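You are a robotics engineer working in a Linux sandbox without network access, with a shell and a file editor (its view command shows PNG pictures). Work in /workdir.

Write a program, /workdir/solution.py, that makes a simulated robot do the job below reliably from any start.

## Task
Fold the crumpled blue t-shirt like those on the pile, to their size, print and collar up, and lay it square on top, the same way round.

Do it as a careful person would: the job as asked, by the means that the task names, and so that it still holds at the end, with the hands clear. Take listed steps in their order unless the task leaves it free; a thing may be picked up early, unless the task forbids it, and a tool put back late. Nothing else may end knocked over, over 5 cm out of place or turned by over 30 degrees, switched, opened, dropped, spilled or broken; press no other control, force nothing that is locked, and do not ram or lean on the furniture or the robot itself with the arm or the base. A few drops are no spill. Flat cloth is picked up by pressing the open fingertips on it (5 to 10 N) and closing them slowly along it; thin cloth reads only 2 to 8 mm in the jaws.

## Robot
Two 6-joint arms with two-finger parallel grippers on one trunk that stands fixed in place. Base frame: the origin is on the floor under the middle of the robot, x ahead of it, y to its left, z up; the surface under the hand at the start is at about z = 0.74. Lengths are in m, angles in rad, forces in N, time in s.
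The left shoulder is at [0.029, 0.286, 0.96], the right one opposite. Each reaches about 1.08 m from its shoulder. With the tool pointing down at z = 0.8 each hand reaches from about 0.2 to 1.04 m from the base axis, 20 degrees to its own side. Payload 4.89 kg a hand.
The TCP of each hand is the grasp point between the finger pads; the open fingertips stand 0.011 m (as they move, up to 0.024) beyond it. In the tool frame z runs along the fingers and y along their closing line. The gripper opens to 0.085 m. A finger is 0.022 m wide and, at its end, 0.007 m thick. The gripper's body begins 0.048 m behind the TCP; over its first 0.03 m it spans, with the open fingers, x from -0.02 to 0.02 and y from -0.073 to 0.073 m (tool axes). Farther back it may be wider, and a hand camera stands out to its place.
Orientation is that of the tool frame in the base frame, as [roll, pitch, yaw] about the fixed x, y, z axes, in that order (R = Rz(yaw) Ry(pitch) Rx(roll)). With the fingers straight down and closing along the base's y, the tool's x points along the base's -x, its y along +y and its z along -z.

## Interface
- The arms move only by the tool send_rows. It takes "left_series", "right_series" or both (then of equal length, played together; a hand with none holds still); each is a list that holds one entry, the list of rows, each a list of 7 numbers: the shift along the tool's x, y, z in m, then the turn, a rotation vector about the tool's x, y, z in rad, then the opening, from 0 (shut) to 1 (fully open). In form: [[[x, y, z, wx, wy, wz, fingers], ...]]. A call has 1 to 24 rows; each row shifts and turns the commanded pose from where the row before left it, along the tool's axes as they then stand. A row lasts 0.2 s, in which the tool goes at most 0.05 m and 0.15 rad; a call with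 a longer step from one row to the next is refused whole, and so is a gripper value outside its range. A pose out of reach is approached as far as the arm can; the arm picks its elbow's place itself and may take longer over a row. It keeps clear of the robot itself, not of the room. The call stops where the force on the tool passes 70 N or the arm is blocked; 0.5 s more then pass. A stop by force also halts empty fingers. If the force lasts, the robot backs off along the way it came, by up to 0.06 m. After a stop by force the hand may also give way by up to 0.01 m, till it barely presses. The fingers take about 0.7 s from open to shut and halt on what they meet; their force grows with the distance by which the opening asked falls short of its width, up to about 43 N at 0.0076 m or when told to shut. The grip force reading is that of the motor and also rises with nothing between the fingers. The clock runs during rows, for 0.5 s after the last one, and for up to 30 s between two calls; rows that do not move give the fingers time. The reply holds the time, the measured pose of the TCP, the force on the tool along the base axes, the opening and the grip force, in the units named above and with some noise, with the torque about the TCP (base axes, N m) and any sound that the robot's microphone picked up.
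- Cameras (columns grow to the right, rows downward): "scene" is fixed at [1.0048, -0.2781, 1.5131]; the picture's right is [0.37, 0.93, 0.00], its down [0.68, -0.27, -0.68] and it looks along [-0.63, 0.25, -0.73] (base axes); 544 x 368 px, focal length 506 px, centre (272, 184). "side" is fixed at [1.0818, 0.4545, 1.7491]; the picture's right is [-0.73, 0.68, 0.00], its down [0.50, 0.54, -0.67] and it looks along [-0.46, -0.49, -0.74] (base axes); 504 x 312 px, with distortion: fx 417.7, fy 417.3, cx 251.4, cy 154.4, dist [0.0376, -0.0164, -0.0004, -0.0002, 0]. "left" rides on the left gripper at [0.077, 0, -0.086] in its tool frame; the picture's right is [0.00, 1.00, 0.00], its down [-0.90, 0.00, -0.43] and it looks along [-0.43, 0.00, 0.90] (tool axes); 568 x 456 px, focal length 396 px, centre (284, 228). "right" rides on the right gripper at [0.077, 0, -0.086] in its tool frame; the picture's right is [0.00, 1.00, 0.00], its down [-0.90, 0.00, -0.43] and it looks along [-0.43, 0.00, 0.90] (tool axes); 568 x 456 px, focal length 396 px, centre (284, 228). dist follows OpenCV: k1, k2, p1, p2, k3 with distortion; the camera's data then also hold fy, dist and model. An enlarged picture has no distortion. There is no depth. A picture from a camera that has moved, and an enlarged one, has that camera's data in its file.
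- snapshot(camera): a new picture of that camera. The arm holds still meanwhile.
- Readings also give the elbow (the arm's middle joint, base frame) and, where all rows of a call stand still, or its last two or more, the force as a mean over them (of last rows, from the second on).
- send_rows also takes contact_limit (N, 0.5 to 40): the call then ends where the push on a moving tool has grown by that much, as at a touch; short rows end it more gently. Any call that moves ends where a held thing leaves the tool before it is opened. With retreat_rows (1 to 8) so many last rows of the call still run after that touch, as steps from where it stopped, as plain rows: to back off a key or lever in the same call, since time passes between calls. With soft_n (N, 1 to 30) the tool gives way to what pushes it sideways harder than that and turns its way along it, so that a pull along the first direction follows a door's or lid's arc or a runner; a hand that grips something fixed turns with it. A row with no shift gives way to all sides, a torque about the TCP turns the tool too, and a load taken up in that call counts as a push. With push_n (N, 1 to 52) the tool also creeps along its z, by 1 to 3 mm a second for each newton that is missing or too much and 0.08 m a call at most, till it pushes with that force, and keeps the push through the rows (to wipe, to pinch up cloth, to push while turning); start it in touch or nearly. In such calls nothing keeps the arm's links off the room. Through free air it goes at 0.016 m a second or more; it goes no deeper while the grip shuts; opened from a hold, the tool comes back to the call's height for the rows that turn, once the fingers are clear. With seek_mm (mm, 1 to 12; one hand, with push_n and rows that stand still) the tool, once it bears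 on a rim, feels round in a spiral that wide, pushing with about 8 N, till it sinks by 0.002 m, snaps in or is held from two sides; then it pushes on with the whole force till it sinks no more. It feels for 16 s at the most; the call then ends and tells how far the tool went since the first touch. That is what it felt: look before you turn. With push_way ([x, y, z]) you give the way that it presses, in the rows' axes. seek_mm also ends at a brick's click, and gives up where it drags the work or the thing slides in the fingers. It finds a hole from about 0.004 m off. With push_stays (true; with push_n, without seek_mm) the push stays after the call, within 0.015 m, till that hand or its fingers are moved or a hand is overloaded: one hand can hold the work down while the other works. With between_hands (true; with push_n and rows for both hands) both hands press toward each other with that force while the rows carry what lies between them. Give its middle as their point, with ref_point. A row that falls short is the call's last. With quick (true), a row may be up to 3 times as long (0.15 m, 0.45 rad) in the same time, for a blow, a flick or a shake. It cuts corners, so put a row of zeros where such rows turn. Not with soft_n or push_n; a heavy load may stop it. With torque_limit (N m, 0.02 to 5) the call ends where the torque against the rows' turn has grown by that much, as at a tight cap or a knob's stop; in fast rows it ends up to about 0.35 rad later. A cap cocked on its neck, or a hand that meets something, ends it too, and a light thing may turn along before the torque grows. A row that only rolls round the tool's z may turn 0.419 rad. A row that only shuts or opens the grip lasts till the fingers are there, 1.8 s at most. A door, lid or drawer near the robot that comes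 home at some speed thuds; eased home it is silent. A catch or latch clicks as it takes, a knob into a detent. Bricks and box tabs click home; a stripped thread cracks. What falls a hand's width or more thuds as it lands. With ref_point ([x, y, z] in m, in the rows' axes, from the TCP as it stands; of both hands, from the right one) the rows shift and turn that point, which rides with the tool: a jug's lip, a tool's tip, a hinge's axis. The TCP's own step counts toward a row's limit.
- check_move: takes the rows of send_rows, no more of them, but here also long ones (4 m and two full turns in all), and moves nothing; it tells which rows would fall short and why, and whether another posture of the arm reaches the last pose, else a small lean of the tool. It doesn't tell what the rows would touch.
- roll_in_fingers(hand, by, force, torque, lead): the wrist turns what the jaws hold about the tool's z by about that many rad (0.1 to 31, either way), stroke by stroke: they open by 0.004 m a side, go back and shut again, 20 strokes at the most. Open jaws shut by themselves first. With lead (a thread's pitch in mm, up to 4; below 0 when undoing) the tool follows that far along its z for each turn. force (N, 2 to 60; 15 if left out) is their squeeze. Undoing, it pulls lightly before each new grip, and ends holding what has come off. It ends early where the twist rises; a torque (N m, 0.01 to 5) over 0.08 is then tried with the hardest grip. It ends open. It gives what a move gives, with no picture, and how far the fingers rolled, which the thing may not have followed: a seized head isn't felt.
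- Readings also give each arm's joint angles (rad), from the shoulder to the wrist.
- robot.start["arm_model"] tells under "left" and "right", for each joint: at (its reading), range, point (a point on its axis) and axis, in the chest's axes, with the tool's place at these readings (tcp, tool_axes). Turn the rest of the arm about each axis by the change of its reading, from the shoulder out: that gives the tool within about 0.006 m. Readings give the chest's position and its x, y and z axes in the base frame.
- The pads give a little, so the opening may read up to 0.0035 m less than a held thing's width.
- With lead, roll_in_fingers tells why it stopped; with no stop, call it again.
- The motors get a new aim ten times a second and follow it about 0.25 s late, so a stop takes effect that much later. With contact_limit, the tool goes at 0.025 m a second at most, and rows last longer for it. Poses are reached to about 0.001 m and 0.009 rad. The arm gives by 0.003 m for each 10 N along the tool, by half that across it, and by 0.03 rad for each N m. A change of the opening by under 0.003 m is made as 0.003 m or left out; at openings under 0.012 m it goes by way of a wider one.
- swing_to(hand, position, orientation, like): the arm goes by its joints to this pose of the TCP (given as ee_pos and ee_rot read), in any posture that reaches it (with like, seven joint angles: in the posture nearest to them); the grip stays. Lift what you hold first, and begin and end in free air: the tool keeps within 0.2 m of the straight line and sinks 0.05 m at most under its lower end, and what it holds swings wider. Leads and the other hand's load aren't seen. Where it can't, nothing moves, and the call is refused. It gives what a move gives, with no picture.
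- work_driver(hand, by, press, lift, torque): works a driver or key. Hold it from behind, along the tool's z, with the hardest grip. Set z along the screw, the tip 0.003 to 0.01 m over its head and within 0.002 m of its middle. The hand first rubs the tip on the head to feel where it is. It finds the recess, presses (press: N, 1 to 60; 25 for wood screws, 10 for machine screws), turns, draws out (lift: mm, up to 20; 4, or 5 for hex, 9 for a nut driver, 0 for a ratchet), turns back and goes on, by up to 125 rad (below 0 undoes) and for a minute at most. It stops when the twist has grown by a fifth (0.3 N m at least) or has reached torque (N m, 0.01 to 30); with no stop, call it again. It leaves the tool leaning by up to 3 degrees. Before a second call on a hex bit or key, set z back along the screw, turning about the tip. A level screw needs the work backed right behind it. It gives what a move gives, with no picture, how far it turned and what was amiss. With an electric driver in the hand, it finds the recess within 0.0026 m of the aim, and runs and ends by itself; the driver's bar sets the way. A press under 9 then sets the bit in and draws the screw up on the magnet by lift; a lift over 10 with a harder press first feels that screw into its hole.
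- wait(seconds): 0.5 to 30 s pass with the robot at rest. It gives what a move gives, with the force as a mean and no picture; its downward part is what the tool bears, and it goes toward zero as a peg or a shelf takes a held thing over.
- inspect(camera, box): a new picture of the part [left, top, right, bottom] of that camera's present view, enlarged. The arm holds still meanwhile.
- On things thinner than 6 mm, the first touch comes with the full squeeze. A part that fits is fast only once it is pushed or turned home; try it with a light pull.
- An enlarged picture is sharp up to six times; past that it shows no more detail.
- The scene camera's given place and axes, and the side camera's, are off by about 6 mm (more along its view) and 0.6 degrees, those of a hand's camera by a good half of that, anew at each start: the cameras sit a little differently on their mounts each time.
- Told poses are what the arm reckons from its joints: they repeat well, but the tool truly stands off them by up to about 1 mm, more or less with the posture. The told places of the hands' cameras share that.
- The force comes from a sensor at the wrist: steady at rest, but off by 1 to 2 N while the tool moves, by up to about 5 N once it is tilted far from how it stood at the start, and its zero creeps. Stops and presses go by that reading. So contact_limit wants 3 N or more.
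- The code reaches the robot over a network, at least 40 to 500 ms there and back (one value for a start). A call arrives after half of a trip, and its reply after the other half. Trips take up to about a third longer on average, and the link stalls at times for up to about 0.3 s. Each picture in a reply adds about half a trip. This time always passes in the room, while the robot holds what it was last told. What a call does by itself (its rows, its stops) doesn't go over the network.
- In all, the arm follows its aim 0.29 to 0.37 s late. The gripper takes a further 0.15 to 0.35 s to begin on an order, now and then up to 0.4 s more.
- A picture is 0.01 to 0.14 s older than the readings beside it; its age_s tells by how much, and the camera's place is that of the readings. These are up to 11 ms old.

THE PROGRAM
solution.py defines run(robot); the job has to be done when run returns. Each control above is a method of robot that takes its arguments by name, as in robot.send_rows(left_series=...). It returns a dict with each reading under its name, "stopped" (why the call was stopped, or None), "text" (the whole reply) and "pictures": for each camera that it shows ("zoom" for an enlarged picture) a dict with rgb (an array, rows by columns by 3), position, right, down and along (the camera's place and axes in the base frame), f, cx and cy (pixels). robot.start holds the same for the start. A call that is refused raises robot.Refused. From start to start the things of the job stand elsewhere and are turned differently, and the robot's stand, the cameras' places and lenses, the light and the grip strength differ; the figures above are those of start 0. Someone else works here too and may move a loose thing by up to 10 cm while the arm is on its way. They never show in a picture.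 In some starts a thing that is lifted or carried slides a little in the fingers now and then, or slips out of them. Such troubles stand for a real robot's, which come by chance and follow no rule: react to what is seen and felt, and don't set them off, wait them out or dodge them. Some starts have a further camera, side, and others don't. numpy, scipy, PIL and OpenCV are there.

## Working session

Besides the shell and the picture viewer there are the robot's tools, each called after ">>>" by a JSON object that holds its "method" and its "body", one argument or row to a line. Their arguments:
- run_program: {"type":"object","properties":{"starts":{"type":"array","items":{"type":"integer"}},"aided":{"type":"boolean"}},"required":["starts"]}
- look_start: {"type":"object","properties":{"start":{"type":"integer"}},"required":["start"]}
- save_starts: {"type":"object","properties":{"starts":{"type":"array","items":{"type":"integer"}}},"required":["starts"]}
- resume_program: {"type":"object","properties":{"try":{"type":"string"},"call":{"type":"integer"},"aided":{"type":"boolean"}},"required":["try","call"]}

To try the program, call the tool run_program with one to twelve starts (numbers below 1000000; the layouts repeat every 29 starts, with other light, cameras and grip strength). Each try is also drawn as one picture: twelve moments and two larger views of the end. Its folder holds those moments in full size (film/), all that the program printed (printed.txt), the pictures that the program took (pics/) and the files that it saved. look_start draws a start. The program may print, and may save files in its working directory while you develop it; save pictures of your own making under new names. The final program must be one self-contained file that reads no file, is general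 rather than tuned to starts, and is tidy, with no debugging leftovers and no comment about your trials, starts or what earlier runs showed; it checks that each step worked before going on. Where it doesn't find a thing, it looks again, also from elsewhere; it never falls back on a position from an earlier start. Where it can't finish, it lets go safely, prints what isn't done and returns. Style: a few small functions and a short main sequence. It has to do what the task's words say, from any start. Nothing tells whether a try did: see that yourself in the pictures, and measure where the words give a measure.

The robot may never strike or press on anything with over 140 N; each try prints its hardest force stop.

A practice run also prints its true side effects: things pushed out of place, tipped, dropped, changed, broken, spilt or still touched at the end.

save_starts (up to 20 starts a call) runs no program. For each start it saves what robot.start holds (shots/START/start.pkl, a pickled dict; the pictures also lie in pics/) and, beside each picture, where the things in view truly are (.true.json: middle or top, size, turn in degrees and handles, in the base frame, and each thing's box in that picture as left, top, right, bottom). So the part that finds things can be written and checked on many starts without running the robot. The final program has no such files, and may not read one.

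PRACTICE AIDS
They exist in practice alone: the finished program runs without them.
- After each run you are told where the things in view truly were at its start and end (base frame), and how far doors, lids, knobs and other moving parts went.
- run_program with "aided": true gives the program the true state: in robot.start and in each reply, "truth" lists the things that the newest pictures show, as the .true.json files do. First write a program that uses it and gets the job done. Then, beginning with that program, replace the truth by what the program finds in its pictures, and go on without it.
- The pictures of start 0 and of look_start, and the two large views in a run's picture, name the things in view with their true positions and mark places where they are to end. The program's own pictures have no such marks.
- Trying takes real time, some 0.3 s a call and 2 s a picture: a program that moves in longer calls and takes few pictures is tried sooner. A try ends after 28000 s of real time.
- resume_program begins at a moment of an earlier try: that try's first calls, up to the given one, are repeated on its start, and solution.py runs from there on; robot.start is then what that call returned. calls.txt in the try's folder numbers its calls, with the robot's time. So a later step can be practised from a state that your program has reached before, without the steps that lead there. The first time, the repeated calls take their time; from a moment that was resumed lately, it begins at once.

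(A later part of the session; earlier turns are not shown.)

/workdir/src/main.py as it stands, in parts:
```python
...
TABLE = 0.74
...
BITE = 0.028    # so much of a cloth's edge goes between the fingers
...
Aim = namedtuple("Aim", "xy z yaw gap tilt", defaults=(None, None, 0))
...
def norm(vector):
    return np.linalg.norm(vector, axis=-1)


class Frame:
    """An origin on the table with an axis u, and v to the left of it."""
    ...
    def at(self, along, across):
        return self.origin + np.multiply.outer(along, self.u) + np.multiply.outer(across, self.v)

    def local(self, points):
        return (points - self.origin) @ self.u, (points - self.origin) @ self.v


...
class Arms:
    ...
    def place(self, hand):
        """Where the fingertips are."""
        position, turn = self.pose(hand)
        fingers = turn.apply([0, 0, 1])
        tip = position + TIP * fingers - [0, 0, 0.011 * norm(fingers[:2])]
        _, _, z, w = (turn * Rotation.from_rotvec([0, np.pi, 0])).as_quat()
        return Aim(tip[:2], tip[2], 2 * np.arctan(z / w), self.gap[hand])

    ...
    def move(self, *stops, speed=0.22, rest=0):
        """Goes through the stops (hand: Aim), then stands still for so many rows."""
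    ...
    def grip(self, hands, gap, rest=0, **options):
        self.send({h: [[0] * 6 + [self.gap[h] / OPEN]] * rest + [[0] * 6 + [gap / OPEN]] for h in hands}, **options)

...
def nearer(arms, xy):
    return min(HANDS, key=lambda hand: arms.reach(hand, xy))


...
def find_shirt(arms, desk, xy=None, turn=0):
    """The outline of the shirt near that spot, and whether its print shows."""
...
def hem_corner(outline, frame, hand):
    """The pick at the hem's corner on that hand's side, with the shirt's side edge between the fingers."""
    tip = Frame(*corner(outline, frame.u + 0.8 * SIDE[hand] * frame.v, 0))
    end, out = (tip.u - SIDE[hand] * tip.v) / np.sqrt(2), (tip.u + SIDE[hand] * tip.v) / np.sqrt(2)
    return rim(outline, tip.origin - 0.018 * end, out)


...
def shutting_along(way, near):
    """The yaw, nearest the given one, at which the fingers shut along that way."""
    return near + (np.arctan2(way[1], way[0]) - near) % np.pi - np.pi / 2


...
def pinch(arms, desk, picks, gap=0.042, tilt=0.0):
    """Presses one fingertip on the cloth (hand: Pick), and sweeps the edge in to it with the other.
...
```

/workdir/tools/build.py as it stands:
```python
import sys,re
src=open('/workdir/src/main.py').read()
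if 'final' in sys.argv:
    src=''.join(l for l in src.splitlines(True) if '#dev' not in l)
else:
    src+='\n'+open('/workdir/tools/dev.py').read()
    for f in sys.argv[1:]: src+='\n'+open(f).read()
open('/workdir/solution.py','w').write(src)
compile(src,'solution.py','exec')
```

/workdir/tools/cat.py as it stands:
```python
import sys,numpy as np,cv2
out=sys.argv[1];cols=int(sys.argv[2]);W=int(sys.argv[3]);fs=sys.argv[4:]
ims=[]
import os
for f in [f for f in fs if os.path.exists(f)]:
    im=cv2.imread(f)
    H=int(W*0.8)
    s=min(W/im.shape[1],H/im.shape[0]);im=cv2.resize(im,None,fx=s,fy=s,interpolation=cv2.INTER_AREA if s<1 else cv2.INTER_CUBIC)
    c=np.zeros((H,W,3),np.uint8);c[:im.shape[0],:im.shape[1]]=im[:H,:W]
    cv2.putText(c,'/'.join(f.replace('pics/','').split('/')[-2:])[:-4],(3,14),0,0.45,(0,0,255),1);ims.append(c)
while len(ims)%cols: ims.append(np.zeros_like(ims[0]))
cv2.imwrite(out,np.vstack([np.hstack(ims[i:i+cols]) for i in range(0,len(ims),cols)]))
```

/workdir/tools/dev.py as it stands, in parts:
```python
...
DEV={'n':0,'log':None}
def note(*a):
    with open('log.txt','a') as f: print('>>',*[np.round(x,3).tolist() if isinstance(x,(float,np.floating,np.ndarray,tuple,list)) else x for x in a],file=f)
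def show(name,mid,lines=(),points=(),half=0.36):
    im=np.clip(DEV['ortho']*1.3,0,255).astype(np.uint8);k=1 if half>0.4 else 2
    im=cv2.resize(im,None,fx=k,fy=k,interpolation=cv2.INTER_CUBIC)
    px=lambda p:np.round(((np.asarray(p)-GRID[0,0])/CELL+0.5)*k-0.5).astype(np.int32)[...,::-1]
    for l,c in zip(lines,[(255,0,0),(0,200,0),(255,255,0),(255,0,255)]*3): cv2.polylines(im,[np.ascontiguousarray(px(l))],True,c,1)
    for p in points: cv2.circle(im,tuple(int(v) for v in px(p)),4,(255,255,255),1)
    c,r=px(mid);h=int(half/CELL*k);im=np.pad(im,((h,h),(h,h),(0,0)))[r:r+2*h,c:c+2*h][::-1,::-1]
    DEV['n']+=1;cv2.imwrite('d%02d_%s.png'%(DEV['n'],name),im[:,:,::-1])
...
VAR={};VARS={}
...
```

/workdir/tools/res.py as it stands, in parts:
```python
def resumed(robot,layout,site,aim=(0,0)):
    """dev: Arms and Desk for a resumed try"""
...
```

View /workdir/view/a.png

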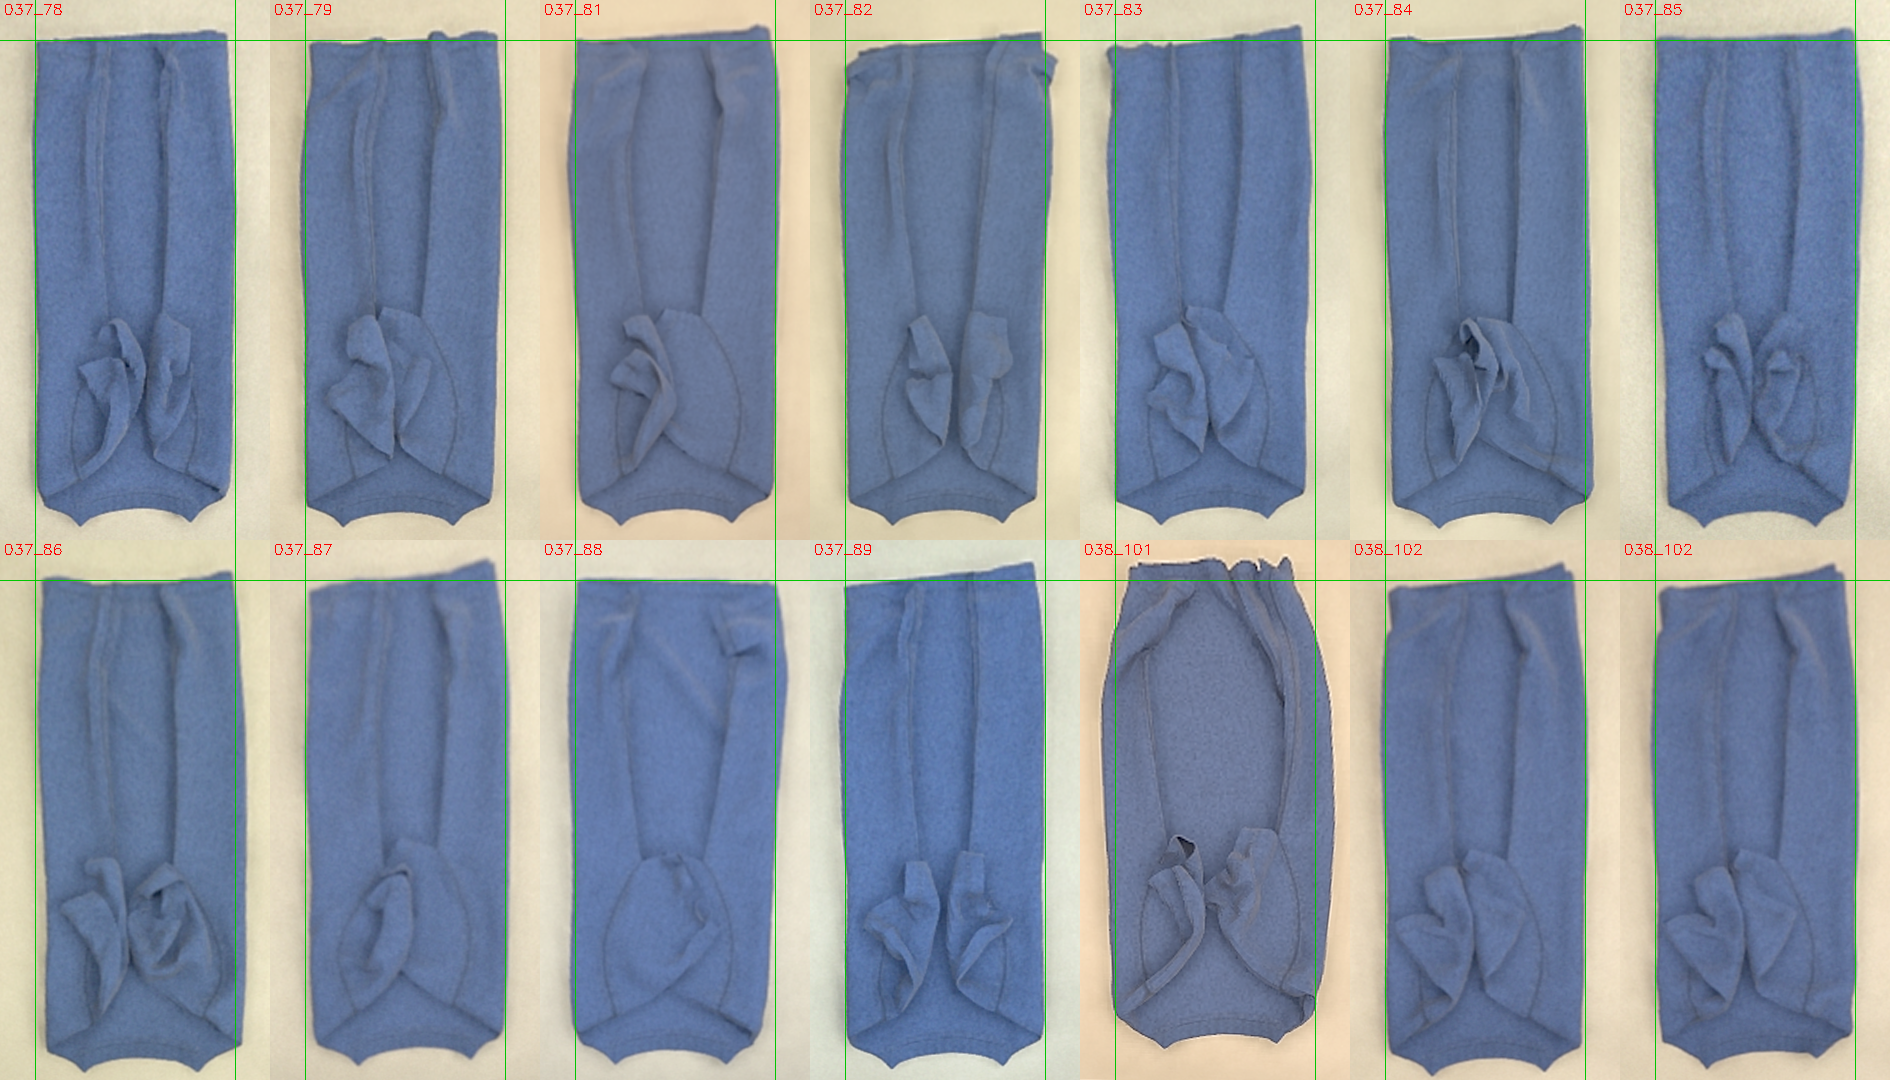

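View /workdir/view/c.png

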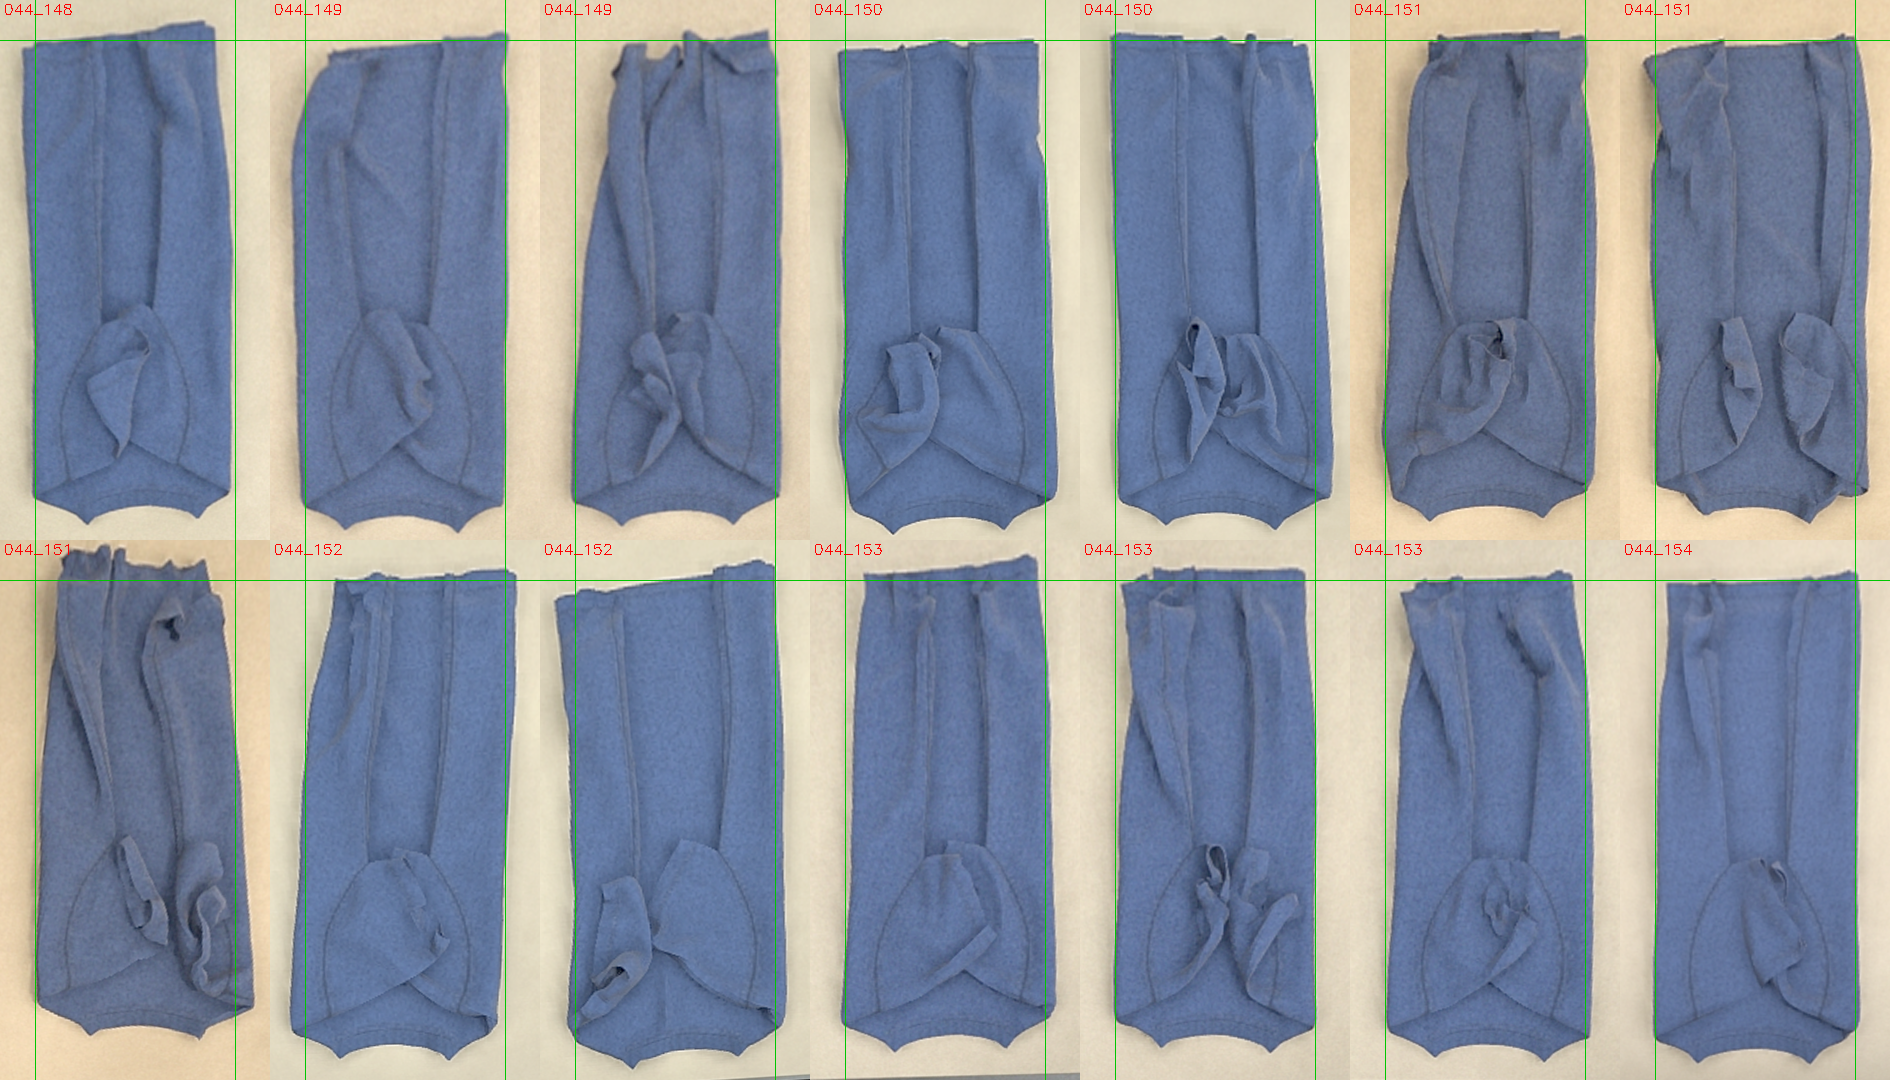

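View /workdir/view/b.png

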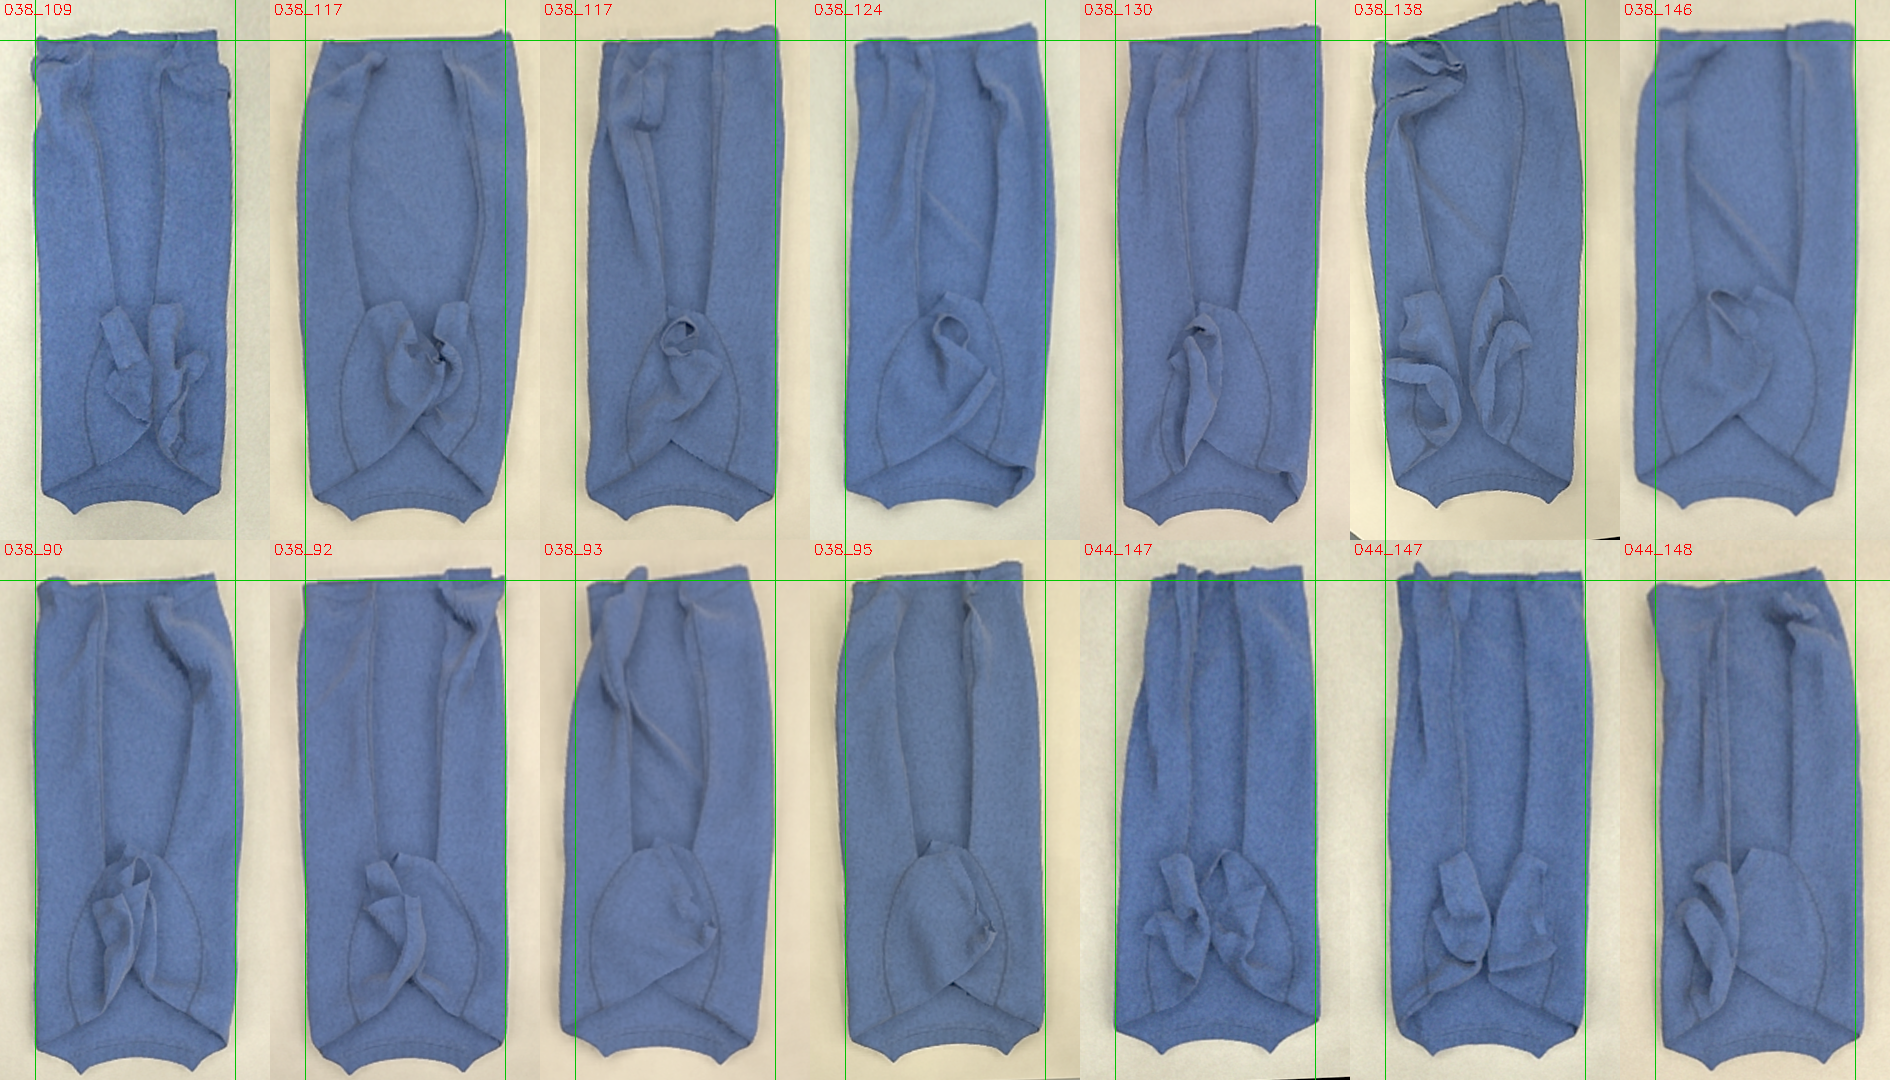

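```bash
cd /workdir; for d in runs/037_* runs/038_* runs/039* runs/04[0-3]*; do echo -n "$d: "; grep -h '>> \(hem out\|catch\|strip\|SETBACK\)' $d/log.txt | sed 's/>> //' | tr '\n' '|' | cut -c1-420; echo; done
```

```text
runs/037_start78: hem out 0.069|hem out 0.069|strip 0.489 0.194 0.202 0.187 0.809|

runs/037_start79: hem out 0.06|hem out 0.066|strip 0.481 0.19 0.2 0.186 -3.491|

runs/037_start80: SETBACK the left hand fell short|SETBACK the left hand fell short|SETBACK the left hand fell short|

runs/037_start81: hem out 0.059|hem out 0.066|strip 0.485 0.197 0.21 0.194 -0.669|

runs/037_start82: hem out 0.068|hem out 0.064|strip 0.481 0.194 0.214 0.19 -3.264|

runs/037_start83: hem out 0.063|hem out 0.064|strip 0.479 0.19 0.204 0.186 -4.239|

runs/037_start84: hem out 0.065|hem out 0.07|strip 0.486 0.197 0.204 0.193 -0.68|

runs/037_start85: hem out 0.071|hem out 0.067|strip 0.484 0.193 0.208 0.191 -0.901|

runs/037_start86: hem out 0.069|hem out 0.069|strip 0.484 0.199 0.206 0.194 0.184|

runs/037_start87: hem out 0.067|hem out 0.07|strip 0.483 0.197 0.204 0.19 -3.139|

runs/037_start88: hem out 0.048|catch 3.5|hem out 0.06|strip 0.482 0.2 0.218 0.196 -3.778|SETBACK the shirt does not lie square on the pile|SETBACK the left hand fell short|SETBACK the left hand fell short|

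runs/037_start89: hem out 0.072|hem out 0.076|strip 0.488 0.195 0.203 0.19 -1.441|

runs/038_start101: hem out 0.041|catch 6.0|hem out 0.025|catch 4.8|strip 0.481 0.221 0.234 0.205 2.144|SETBACK Setback('the sides are not folded straight')|SETBACK Setback('the shirt does not lie flat')|SETBACK Setback('the shirt lies face up')|

runs/038_start102: hem out 0.064|hem out 0.075|strip 0.493 0.197 0.207 0.189 -2.198|strip 0.482 0.199 0.206 0.189 -1.964|SETBACK Setback('the shirt is not folded neatly')|SETBACK Setback('the shirt does not hang loose')|SETBACK Setback('the shirt does not hang loose')|

runs/038_start109: hem out 0.067|hem out 0.071|strip 0.477 0.185 0.198 0.181 4.254|SETBACK Setback('the sides are not folded straight')|SETBACK Setback('the shirt lies face up')|SETBACK Setback('the shirt lies face up')|

runs/038_start117: hem out 0.066|hem out 0.035|catch 3.6|strip 0.481 0.215 0.23 0.205 -3.082|SETBACK Setback('the sides are not folded straight')|hem out 0.066|hem out 0.066|strip 0.479 0.186 0.196 0.181 -2.402|

runs/038_start124: hem out 0.057|hem out 0.064|strip 0.474 0.199 0.209 0.188 -3.947|SETBACK Setback('the shirt does not lie square on the pile')|SETBACK Short('the left hand fell short')|SETBACK Setback('the shirt is still bunched up')|

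runs/038_start130: hem out 0.062|hem out 0.07|strip 0.486 0.191 0.204 0.186 -3.179|

runs/038_start138: hem out 0.049|catch 4.1|hem out 0.087|strip 0.485 0.201 0.219 0.191 -5.294|SETBACK Setback('the shirt is not folded neatly')|SETBACK Setback('the shirt does not hang loose')|SETBACK Setback('the shirt does not hang loose')|

runs/038_start146: hem out 0.07|hem out 0.032|catch 4.7|strip 0.479 0.215 0.227 0.206 -2.217|SETBACK Setback('the shirt does not lie square on the pile')|SETBACK Setback('the shirt does not lie flat')|SETBACK Short('the left hand fell short')|

runs/038_start90: hem out 0.05|catch 3.3|hem out 0.069|strip 0.49 0.201 0.21 0.191 -1.432|

runs/038_start92: hem out 0.063|hem out 0.063|strip 0.492 0.201 0.208 0.194 -0.065|

runs/038_start93: hem out 0.066|hem out 0.046|catch 4.8|strip 0.483 0.203 0.21 0.188 -4.823|

runs/038_start95: hem out 0.058|hem out 0.018|catch 6.8|strip 0.486 0.196 0.201 0.186 -0.572|

runs/039_start146: hem out 0.033|

runs/040_start146: hem out 0.059|

runs/041_start146: hem out 0.064|

runs/042_start146: hem out 0.064|hem out 0.061|

runs/043_start146: hem out 0.06|hem out 0.059|
```

```bash
cd /workdir; cat src/r1.py src/r2.py src/r3.py | head -120; for d in runs/039* runs/04[0-3]*; do echo "== $d"; tail -14 $d/solution.py | cut -c1-160; grep '>>' $d/log.txt | tr '\n' '|' | cut -c1-400; done
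```

```text
VAR.update(snap=1,half='hem',tilt=0.22,dz=1,bz=0.013)
def run(robot):
    arms,desk=resumed(robot,21,(0.59,0.1),(-0.002,0.001))
    brush(arms,Frame((0.59,0.2),np.array([1.,0])),'left')
    stack(arms, desk, fold_in_half(arms, desk))
VAR.update(snap=1,tilt=0.22,dz=1)
def run(robot):
    arms,desk=resumed(robot,24,(0.6,0.12),(-0.005,-0.004))
    pile=desk.pile._replace(frame=Frame((0.596,-0.322),np.array([1.,-0.03])))
    hand='right'; xy=np.array([0.71,0.12])
    view = see(picture_of(arms, hand, xy, 1.12), TABLE + 0.012)
    patches = outlines(view.cloth & desk.top & ~covered(pile, 0.012))
    packet, length, width = box(patches[0], desk.site.u)
    span=width-0.044
    picks = {h: rim(patches[0], packet.at(0, SIDE[h] * span / 2), -packet.u, 0.032) for h in HANDS}
    pinch(arms, desk, picks, 0.05, 0.22)
    def two(F,a,z,t=0): return {h:x._replace(tilt=-SIDE[h]*t) for h,x in abreast(F,a,span,z,True).items()}
    P=pile.frame;T=pile.top
    arms.move(two(packet,-0.07,TABLE+0.12),two(packet,0.0,T+length+0.02),two(P,0.02,T+length+0.02,0.2),speed=0.16,rest=2); cams(arms)
    place0=arms.place
    arms.place=lambda h: place0(h)._replace(tilt=-SIDE[h]*0.2,yaw=-SIDE[h]*np.pi/2)
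    arms.move(two(P,0.0,T+length-0.03,0.2),two(P,-0.07,T+length-0.08,0.2),two(P,-0.15,T+0.07,0.2),two(P,-0.19,T+0.015,0.2),speed=0.12); cams(arms)
    arms.move(two(P,-0.14,T+0.015,0.2),speed=0.08); cams(arms)
    arms.move(two(P,-0.088,T+0.02,0.2),speed=0.08); cams(arms)
    arms.grip(HANDS, 0.022)
    arms.move(two(P,-0.15,T+0.04,0.2),speed=0.08); cams(arms)
    arms.move(two(P,-0.15,T+0.14,0),speed=0.15)
    arms.place=place0
    view = see(picture_of(arms, hand, pile.frame.origin, 1.2, pile.frame.yaw), pile.top + 0.015)
    show('final', pile.frame.origin, [corners_of(*pile[:3])], [], half=0.2)
VAR.update(snap=0)
ARC=0.42;BIAS=-0.022;BOW=0.0
def fold_arc(arms, hand, end, height, way, arc, bow=0):
    xy, _, yaw, *_ = arms.place(hand); turn = shutting_along(way, yaw) - yaw
    stops=[{hand:Aim(xy + (end - xy) * (1 - np.cos(np.pi * s)) / 2 + bow*np.sin(np.pi*s), TABLE + height * s + arc * norm(end - xy) * np.sin(np.pi * s), yaw + s * turn * (abs(turn) < 0.9))} for s in np.linspace(0,1,9)[1:]]
    arms.move(*stops,speed=0.16); release(arms,{hand:way})
def profile(outline,crease,hand):
    a,c=crease.local(outline)
    note('edge',[ (SIDE[hand]*c[abs(a-x)<0.004]).max() for x in np.arange(-0.15,0.22,0.04)])
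def look(arms,desk,crease,hand):
    outline,_=find_shirt(arms,desk); profile(outline,crease,hand)
    show('side', desk.site.origin, [outline, crease.at(np.array([-0.3, 0.3]), np.zeros(2))]); return outline
def stroke(arms,crease,hand,along,start,by,push=3):
    aim=Aim(crease.at(along,SIDE[hand]*start),TABLE+0.06,crease.yaw-SIDE[hand]*np.pi/2,OPEN)
    arms.travel({hand:aim},{hand:aim._replace(z=TABLE+0.002)})
    step=arms.pose(hand)[1].inv().apply([*(-SIDE[hand]*crease.v*by/6),0])
    arms.send({hand:[[0]*6+[1.]]*4+[[float(step[0]),float(step[1]),0,0,0,0,1.]]*6+[[0]*6+[1.]]},push_n=push)
def setup(robot,layout,site,a,b,aim,hand):
    arms,desk=resumed(robot,layout,site)
    arms.aim_error[nearer(arms,desk.site.origin)]+=aim
    desk.pile=desk.pile._replace(frame=Frame((0.8,-0.41),desk.pile.frame.u))
    a,b=np.array(a),np.array(b);v=(a-b)/norm(a-b);u=np.array([v[1],-v[0]]);frame=Frame((a+b)/2-0.23*u,u)
    return arms,desk,Frame(frame.at(0, SIDE[hand] * (desk.pile.width / 2 - 0.004)), frame.u)
def run(robot):
    hand='left'
    arms,desk,crease=setup(robot,1,(0.79,0.0),[1.021, 0.179],[1.019, -0.165],(0.006,0.004),hand)
    flat=outline=look(arms,desk,crease,hand)
    pick = sleeve_end(outline, crease, hand)
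    along, across = crease.local(pick.xy)
    end = crease.at(along+BIAS, SIDE[hand] * 0.008 - across)
    pinch(arms, desk, {hand: pick})
    fold_arc(arms,hand,end,0.022,-SIDE[hand]*crease.v,ARC,BOW*crease.u)
    outline=look(arms,desk,crease,hand)
    beyond = SIDE[hand] * crease.local(hem_corner(outline, crease, hand).xy)[1] + BITE
    note('hem out',beyond)
    fold_hem(arms,desk,hand,crease,flat)
    look(arms,desk,crease,hand)
== runs/039_start146
    hand='left'
    arms,desk,crease=setup(robot,1,(0.79,0.0),[1.021, 0.179],[1.019, -0.165],(0.006,0.004),hand)
    outline=look(arms,desk,crease,hand)
    pick = sleeve_end(outline, crease, hand)
    along, across = crease.local(pick.xy)
    end = crease.at(along, SIDE[hand] * 0.008 - across)
    pinch(arms, desk, {hand: pick})
    fold_arc(arms,hand,end,0.022,-SIDE[hand]*crease.v,ARC)
    outline=look(arms,desk,crease,hand)
    beyond = SIDE[hand] * crease.local(hem_corner(outline, crease, hand).xy)[1] + BITE
    note('hem out',beyond)
    if beyond<0.05:
        stroke(arms,crease,hand,0.165,beyond-0.022,2*beyond)
        look(arms,desk,crease,hand)
>> layout 39752 {'snap': 0}|>> edge [0.128, 0.138, 0.098, 0.071, 0.071, 0.071, 0.071, 0.071, 0.074, 0.068]|>> gaps [2.5]|>> edge [0.008, 0.01, 0.01, 0.015, 0.017, 0.019, 0.023, 0.025, 0.028, 0.03]|>> hem out 0.033|>> edge [0.01, 0.008, 0.006, 0.003, 0.001, -0.001, -0.013, -0.019, -0.012, -0.006]|
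== runs/040_start146
    a,b=np.array(a),np.array(b);v=(a-b)/norm(a-b);u=np.array([v[1],-v[0]]);frame=Frame((a+b)/2-0.23*u,u)
    return arms,desk,Frame(frame.at(0, SIDE[hand] * (desk.pile.width / 2 - 0.004)), frame.u)
def run(robot):
    hand='left'
    arms,desk,crease=setup(robot,1,(0.79,0.0),[1.021, 0.179],[1.019, -0.165],(0.006,0.004),hand)
    outline=look(arms,desk,crease,hand)
    pick = sleeve_end(outline, crease, hand)
    along, across = crease.local(pick.xy)
    end = crease.at(along+BIAS, SIDE[hand] * 0.008 - across)
    pinch(arms, desk, {hand: pick})
    fold_arc(arms,hand,end,0.022,-SIDE[hand]*crease.v,ARC,BOW*crease.u)
    outline=look(arms,desk,crease,hand)
    beyond = SIDE[hand] * crease.local(hem_corner(outline, crease, hand).xy)[1] + BITE
    note('hem out',beyond)
>> layout 39753 {'snap': 0}|>> edge [0.128, 0.138, 0.098, 0.071, 0.071, 0.071, 0.071, 0.071, 0.074, 0.068]|>> gaps [2.5]|>> edge [0.004, 0.01, 0.014, 0.023, 0.027, 0.035, 0.041, 0.047, 0.05, 0.056]|>> hem out 0.059|
== runs/041_start146
    a,b=np.array(a),np.array(b);v=(a-b)/norm(a-b);u=np.array([v[1],-v[0]]);frame=Frame((a+b)/2-0.23*u,u)
    return arms,desk,Frame(frame.at(0, SIDE[hand] * (desk.pile.width / 2 - 0.004)), frame.u)
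def run(robot):
    hand='left'
    arms,desk,crease=setup(robot,1,(0.79,0.0),[1.021, 0.179],[1.019, -0.165],(0.006,0.004),hand)
    outline=look(arms,desk,crease,hand)
    pick = sleeve_end(outline, crease, hand)
    along, across = crease.local(pick.xy)
    end = crease.at(along+BIAS, SIDE[hand] * 0.008 - across)
    pinch(arms, desk, {hand: pick})
    fold_arc(arms,hand,end,0.022,-SIDE[hand]*crease.v,ARC,BOW*crease.u)
    outline=look(arms,desk,crease,hand)
    beyond = SIDE[hand] * crease.local(hem_corner(outline, crease, hand).xy)[1] + BITE
    note('hem out',beyond)
>> layout 39753 {'snap': 0}|>> edge [0.13, 0.138, 0.098, 0.072, 0.071, 0.071, 0.071, 0.073, 0.074, 0.068]|>> gaps [2.5]|>> edge [0.004, 0.0, -0.006, -0.007, -0.009, -0.001, 0.025, 0.047, 0.064, 0.006]|>> hem out 0.064|
== runs/042_start146
def run(robot):
    hand='left'
    arms,desk,crease=setup(robot,1,(0.79,0.0),[1.021, 0.179],[1.019, -0.165],(0.006,0.004),hand)
    flat=outline=look(arms,desk,crease,hand)
    pick = sleeve_end(outline, crease, hand)
    along, across = crease.local(pick.xy)
    end = crease.at(along+BIAS, SIDE[hand] * 0.008 - across)
    pinch(arms, desk, {hand: pick})
    fold_arc(arms,hand,end,0.022,-SIDE[hand]*crease.v,ARC,BOW*crease.u)
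    outline=look(arms,desk,crease,hand)
    beyond = SIDE[hand] * crease.local(hem_corner(outline, crease, hand).xy)[1] + BITE
    note('hem out',beyond)
    fold_hem(arms,desk,hand,crease,flat)
    look(arms,desk,crease,hand)
>> layout 39753 {'snap': 0}|>> edge [0.128, 0.138, 0.098, 0.071, 0.071, 0.071, 0.071, 0.071, 0.074, 0.068]|>> gaps [2.5]|>> edge [0.008, 0.006, 0.006, 0.007, 0.007, 0.009, 0.005, 0.033, 0.058, 0.032]|>> hem out 0.064|>> hem out 0.061|>> gaps [2.5]|>> edge [0.008, 0.008, 0.006, 0.007, 0.007, 0.005, 0.005, 0.003, -0.004, -0.004]|
== runs/043_start146
def run(robot):
    hand='left'
    arms,desk,crease=setup(robot,1,(0.79,0.0),[1.021, 0.179],[1.019, -0.165],(0.006,0.004),hand)
    flat=outline=look(arms,desk,crease,hand)
    pick = sleeve_end(outline, crease, hand)
    along, across = crease.local(pick.xy)
    end = crease.at(along+BIAS, SIDE[hand] * 0.008 - across)
    pinch(arms, desk, {hand: pick})
    fold_arc(arms,hand,end,0.022,-SIDE[hand]*crease.v,ARC,BOW*crease.u)
    outline=look(arms,desk,crease,hand)
    beyond = SIDE[hand] * crease.local(hem_corner(outline, crease, hand).xy)[1] + BITE
    note('hem out',beyond)
    fold_hem(arms,desk,hand,crease,flat)
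    look(arms,desk,crease,hand)
>> layout 39753 {'snap': 0}|>> edge [0.13, 0.138, 0.098, 0.072, 0.071, 0.071, 0.071, 0.073, 0.074, 0.068]|>> gaps [2.5]|>> edge [0.006, 0.002, 0.0, 0.003, 0.003, -0.003, 0.003, 0.033, 0.058, 0.024]|>> hem out 0.06|>> hem out 0.059|>> gaps [2.5]|>> edge [0.008, 0.004, 0.002, 0.009, 0.005, 0.007, 0.001, -0.003, -0.006, -0.006]|
```

```bash
cd /workdir; cat tools/res.py | cut -c1-260; grep '>>' runs/045_start122/log.txt | head -50 | cut -c1-150; ls runs/045_start122/pics | head -8; cat runs/042_start146/solution.py | grep -n 'def resumed' -A14 | cut -c1-200
```

```text
def resumed(robot,layout,site,aim=(0,0)):
    """dev: Arms and Desk for a resumed try"""
    s0=_pickle.load(open('/workdir/shots/0/start.pkl','rb'))
    robot.start.setdefault('arm_model',s0['arm_model']); robot.start.setdefault('pictures',{})
    if not robot.start['pictures']: robot.start['pictures']={'scene':0}
    robot=Spy(robot); arms=Arms(robot); arms.aim_error['left']+=aim
    for h in HANDS:
        g=robot.start[h+'_finger_gap']; arms.gap[h]=0 if g<0.012 else min(g,OPEN)
    t=_pickle.load(open('/workdir/tools/tables.pkl','rb'))[layout]
    pile=Packet(Frame(t['pile'],np.array([np.cos(t['yaw']),np.sin(t['yaw'])])),0.239,0.206,0.778,None)
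    return arms,Desk(filled(t['box']),pile,Frame(site,np.array([1.,0])))
>> layout 31318 {'snap': 0, 'tilt': 0.08}
>> pile [0.831, -0.385] -26.565 0.241 0.209 0.772 [-0.035, 0.006]
>> site [0.79, 0.02] 1.023 berth [0.0, 0.0] [0.831, -0.385]
>> gaps [2.3]
>> aside [0.0, 0.05] 0.0
>> gaps [3.2]
>> stretch 0.419 0.33
>> stretch 0.443 0.04
>> stretch 0.467 0.04
>> stretch 0.491 2.04
>> stretch 0.515 4.68
>> hem? 0.004 1.0 -5.711 0.35
>> gaps [3.2, 2.9]
>> stretch 0.267 -0.81
>> stretch 0.279 -0.12
>> stretch 0.291 0.2
>> stretch 0.303 0.95
>> stretch 0.315 1.18
>> stretch 0.327 4.23
>> hem? 0.002 1.0 -0.686 0.351
>> body 0.348 0.483 -1.585 -1.32
>> neck 0.01 0.106 0.001
>> misfit 0.0 0.0
>> aim -0.001 -0.006
>> body 0.348 0.483 -1.381 -0.991
>> neck 0.011 0.104 -0.0
>> flat at [1.034, 0.197] [1.018, -0.147]
>> gaps [2.3]
>> hem out 0.066
>> gaps [2.9]
>> gaps [6.1]
>> hem out 0.062
>> gaps [2.3]
>> body 0.196 0.479 -6.766 -4.457
>> neck -0.004 0.108 -0.007
>> strip 0.479 0.196 0.204 0.182 -5.611
>> gaps [2.3, 4.3]
>> pile [0.832, -0.385] -26.565 0.238 0.209 0.772 [-0.035, 0.006]
>> body 0.196 0.227 -9.294 -3.258
>> packet 0.239 0.196 0.206 0.918
>> neat [0.0, 0.0, -0.001, -0.002] 0.892 0.834 54.72 [-0.034, 0.005]
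>> stand [-0.19, 0.01]
>> pile [0.656, -0.277] -26.254 0.233 0.21 0.772 [-0.041, 0.005]
>> slid [0.015, -0.008]
>> body 0.197 0.227 -9.345 -3.475
>> packet 0.238 0.197 0.205 0.919
>> neat [0.002, 0.002, -0.001, -0.003] 0.896 0.844 54.6 [-0.034, 0.005]
>> gaps [7.2, 6.7]
>> neat [0.004, 0.011, 0.009, 0.001] 0.87 0.884 52.72 [-0.033, -0.0]
>> tips [0.013, 0.012, 0.009, 0.01]
000_left.json
000_left.png
000_right.json
000_right.png
000_scene.json
000_scene.png
000_side.json
000_side.png
1042:def resumed(robot,layout,site,aim=(0,0)):
1043-    """dev: Arms and Desk for a resumed try"""
1044-    s0=_pickle.load(open('/workdir/shots/0/start.pkl','rb'))
1045-    robot.start.setdefault('arm_model',s0['arm_model']); robot.start.setdefault('pictures',{})
1046-    if not robot.start['pictures']: robot.start['pictures']={'scene':0}
1047-    robot=Spy(robot); arms=Arms(robot); arms.aim_error['left']+=aim
1048-    for h in HANDS:
1049-        g=robot.start[h+'_finger_gap']; arms.gap[h]=0 if g<0.012 else min(g,OPEN)
1050-    t=_pickle.load(open('/workdir/tools/tables.pkl','rb'))[layout]
1051-    pile=Packet(Frame(t['pile'],np.array([np.cos(t['yaw']),np.sin(t['yaw'])])),0.239,0.206,0.778,None)
1052-    return arms,Desk(filled(t['box']),pile,Frame(site,np.array([1.,0])))
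1053-
1054-VAR.update(snap=0)
1055-ARC=0.42;BIAS=-0.012;BOW=-0.005
1056-def fold_arc(arms, hand, end, height, way, arc, bow=0):
```

```bash
cd /workdir; cat > src/r4.py <<'E'
VAR.update(snap=0)
CASES={122:(6,(0.79,0.02),[1.034,0.197],[1.018,-0.147],(-0.001,-0.006),(0.831,-0.385),-26.565)}
def setup(robot,start):
    layout,site,a,b,aim,pile,yaw=CASES[start]
    arms,desk=resumed(robot,layout,site)
    arms.aim_error[nearer(arms,desk.site.origin)]+=aim
    desk.pile=desk.pile._replace(frame=Frame(pile,np.array([np.cos(np.radians(yaw)),np.sin(np.radians(yaw))])))
    a,b=np.array(a),np.array(b);v=(a-b)/norm(a-b);u=np.array([v[1],-v[0]]);frame=Frame((a+b)/2-0.23*u,u)
    return arms,desk,frame,Frame(frame.at(0,0.209/2-0.003),frame.u)
def zoom(arms,xy):
    arms.robot.snapshot(camera='left')
    if 'cam' not in DEV: DEV['cam']=arms.robot.snapshot(camera='scene')['pictures']['scene']
    p=DEV['cam'];r=np.array([*xy,TABLE+0.02])-p['position'];d=r@p['along']
    c,w=p['cx']+p['f']*(r@p['right'])/d,p['cy']+p['f']*(r@p['down'])/d;h=0.13*p['f']/d
    H,W=p['rgb'].shape[:2]
    with suppress(Exception): arms.robot.inspect(camera='scene',box=[int(max(c-h,0)),int(max(w-0.7*h,0)),int(min(c+h,W)),int(min(w+0.7*h,H))])
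def profile(outline,crease):
    a,c=crease.local(outline)
    note('edge',[ c[abs(a-x)<0.004].max() for x in np.arange(-0.15,0.22,0.04)])
def run(robot):
    hand='left'
    arms,desk,frame,crease=setup(robot,122)
    outline,_=find_shirt(arms,desk);profile(outline,crease)
    pick=hem_corner(outline,crease,hand)
    along,across=0.212,0.172-BITE-0.1015
    end=crease.at(along-0.007,0.003-across);spot=crease.at(0.18,0)
    note('pick',crease.local(pick.xy),crease.local(end))
    zoom(arms,spot)
    pinch(arms,desk,{hand:pick});zoom(arms,spot)
    xy,_,yaw,*_=arms.place(hand);way=-crease.v;turn=shutting_along(way,yaw)-yaw;tug=0.014*crease.u
    note('turn',turn,crease.local(xy))
    stops=[{hand:Aim(xy+(end+tug-xy)*(1-np.cos(np.pi*s))/2,TABLE+0.014*s+0.42*norm(end-xy)*np.sin(np.pi*s),yaw+s*turn*(abs(turn)<0.9))} for s in np.linspace(0,1,9)[1:]]
    arms.move(*stops[:4],speed=0.16);zoom(arms,spot)
    arms.move(*stops[4:],{hand:stops[-1][hand]._replace(xy=end)},speed=0.16);zoom(arms,spot)
    arms.grip([hand],0.028);zoom(arms,spot)
    p=arms.place(hand);arms.move({hand:Aim(p.xy+0.04*way,p.z+0.006,p.yaw)},speed=0.1);zoom(arms,spot)
    outline,_=find_shirt(arms,desk);profile(outline,crease);zoom(arms,spot)
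    show('side',desk.site.origin,[outline,crease.at(np.array([-0.3,0.3]),np.zeros(2))])
E
python tools/build.py tools/res.py src/r4.py
```

```text
(no output)
```

>>> {"method": "resume_program", "body": {
  "try": "045_start122",
  "call": 72
}}

```text
start 122: the program ran to its end; ended at 167 s after 25 calls; force stops 0; side effects: none; picture: runs/047_start122/film.png
truly, at the start (base frame, m): blue t-shirt middle [0.716, -0.032, 0.766], its own corners (two of the hem, then the upper outer ends) [[0.656, -0.035, 0.746], [0.697, 0.0, 0.742], [0.713, -0.067, 0.741], [0.765, 0.105, 0.747]], the middle of its top edge [0.767, -0.01, 0.742], 20% lying open; folded blue t-shirt middle [0.839, -0.382, 0.771], turned -114.0 degrees; folded blue t-shirt middle [0.834, -0.383, 0.75], turned -117.0 degrees
truly, at the end (base frame, m): blue t-shirt middle [0.777, 0.035, 0.748], its own corners (two of the hem, then the upper outer ends) [[1.007, 0.044, 0.768], [1.012, -0.003, 0.757], [0.68, 0.083, 0.755], [0.708, 0.087, 0.771]], the middle of its top edge [0.559, 0.046, 0.742], 50% lying open
```

```bash
cd /workdir; grep '>>' runs/047_start122/log.txt; ls runs/047_start122/pics | grep png | tr '\n' ' '; python tools/cat.py view/a.png 4 470 $(ls runs/047_start122/pics/*zoom*.png) runs/047_start122/d01_side.png;  python tools/cat.py view/b.png 4 470 $(ls runs/047_start122/pics/*left*.png | tail -8)
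```

```text
>> layout 29223 {'snap': 0}
>> edge [-0.002, -0.008, -0.012, -0.014, -0.016, 0.001, 0.021, 0.045, 0.061, 0.007]
>> pick [0.171, 0.032] [0.205, -0.039]
>> gaps [2.3]
>> turn 0.228 [0.175, 0.033]
>> edge [0.0, -0.002, -0.006, -0.006, -0.009, -0.013, -0.019, -0.025, -0.027, -0.035]
094_left.png 097_left.png 098_left.png 099_scene.png 102_left.png 105_left.png 107_left.png 109_left.png 111_left.png 114_left.png 115_left.png ls: cannot access 'runs/047_start122/pics/*zoom*.png': No such file or directory
```

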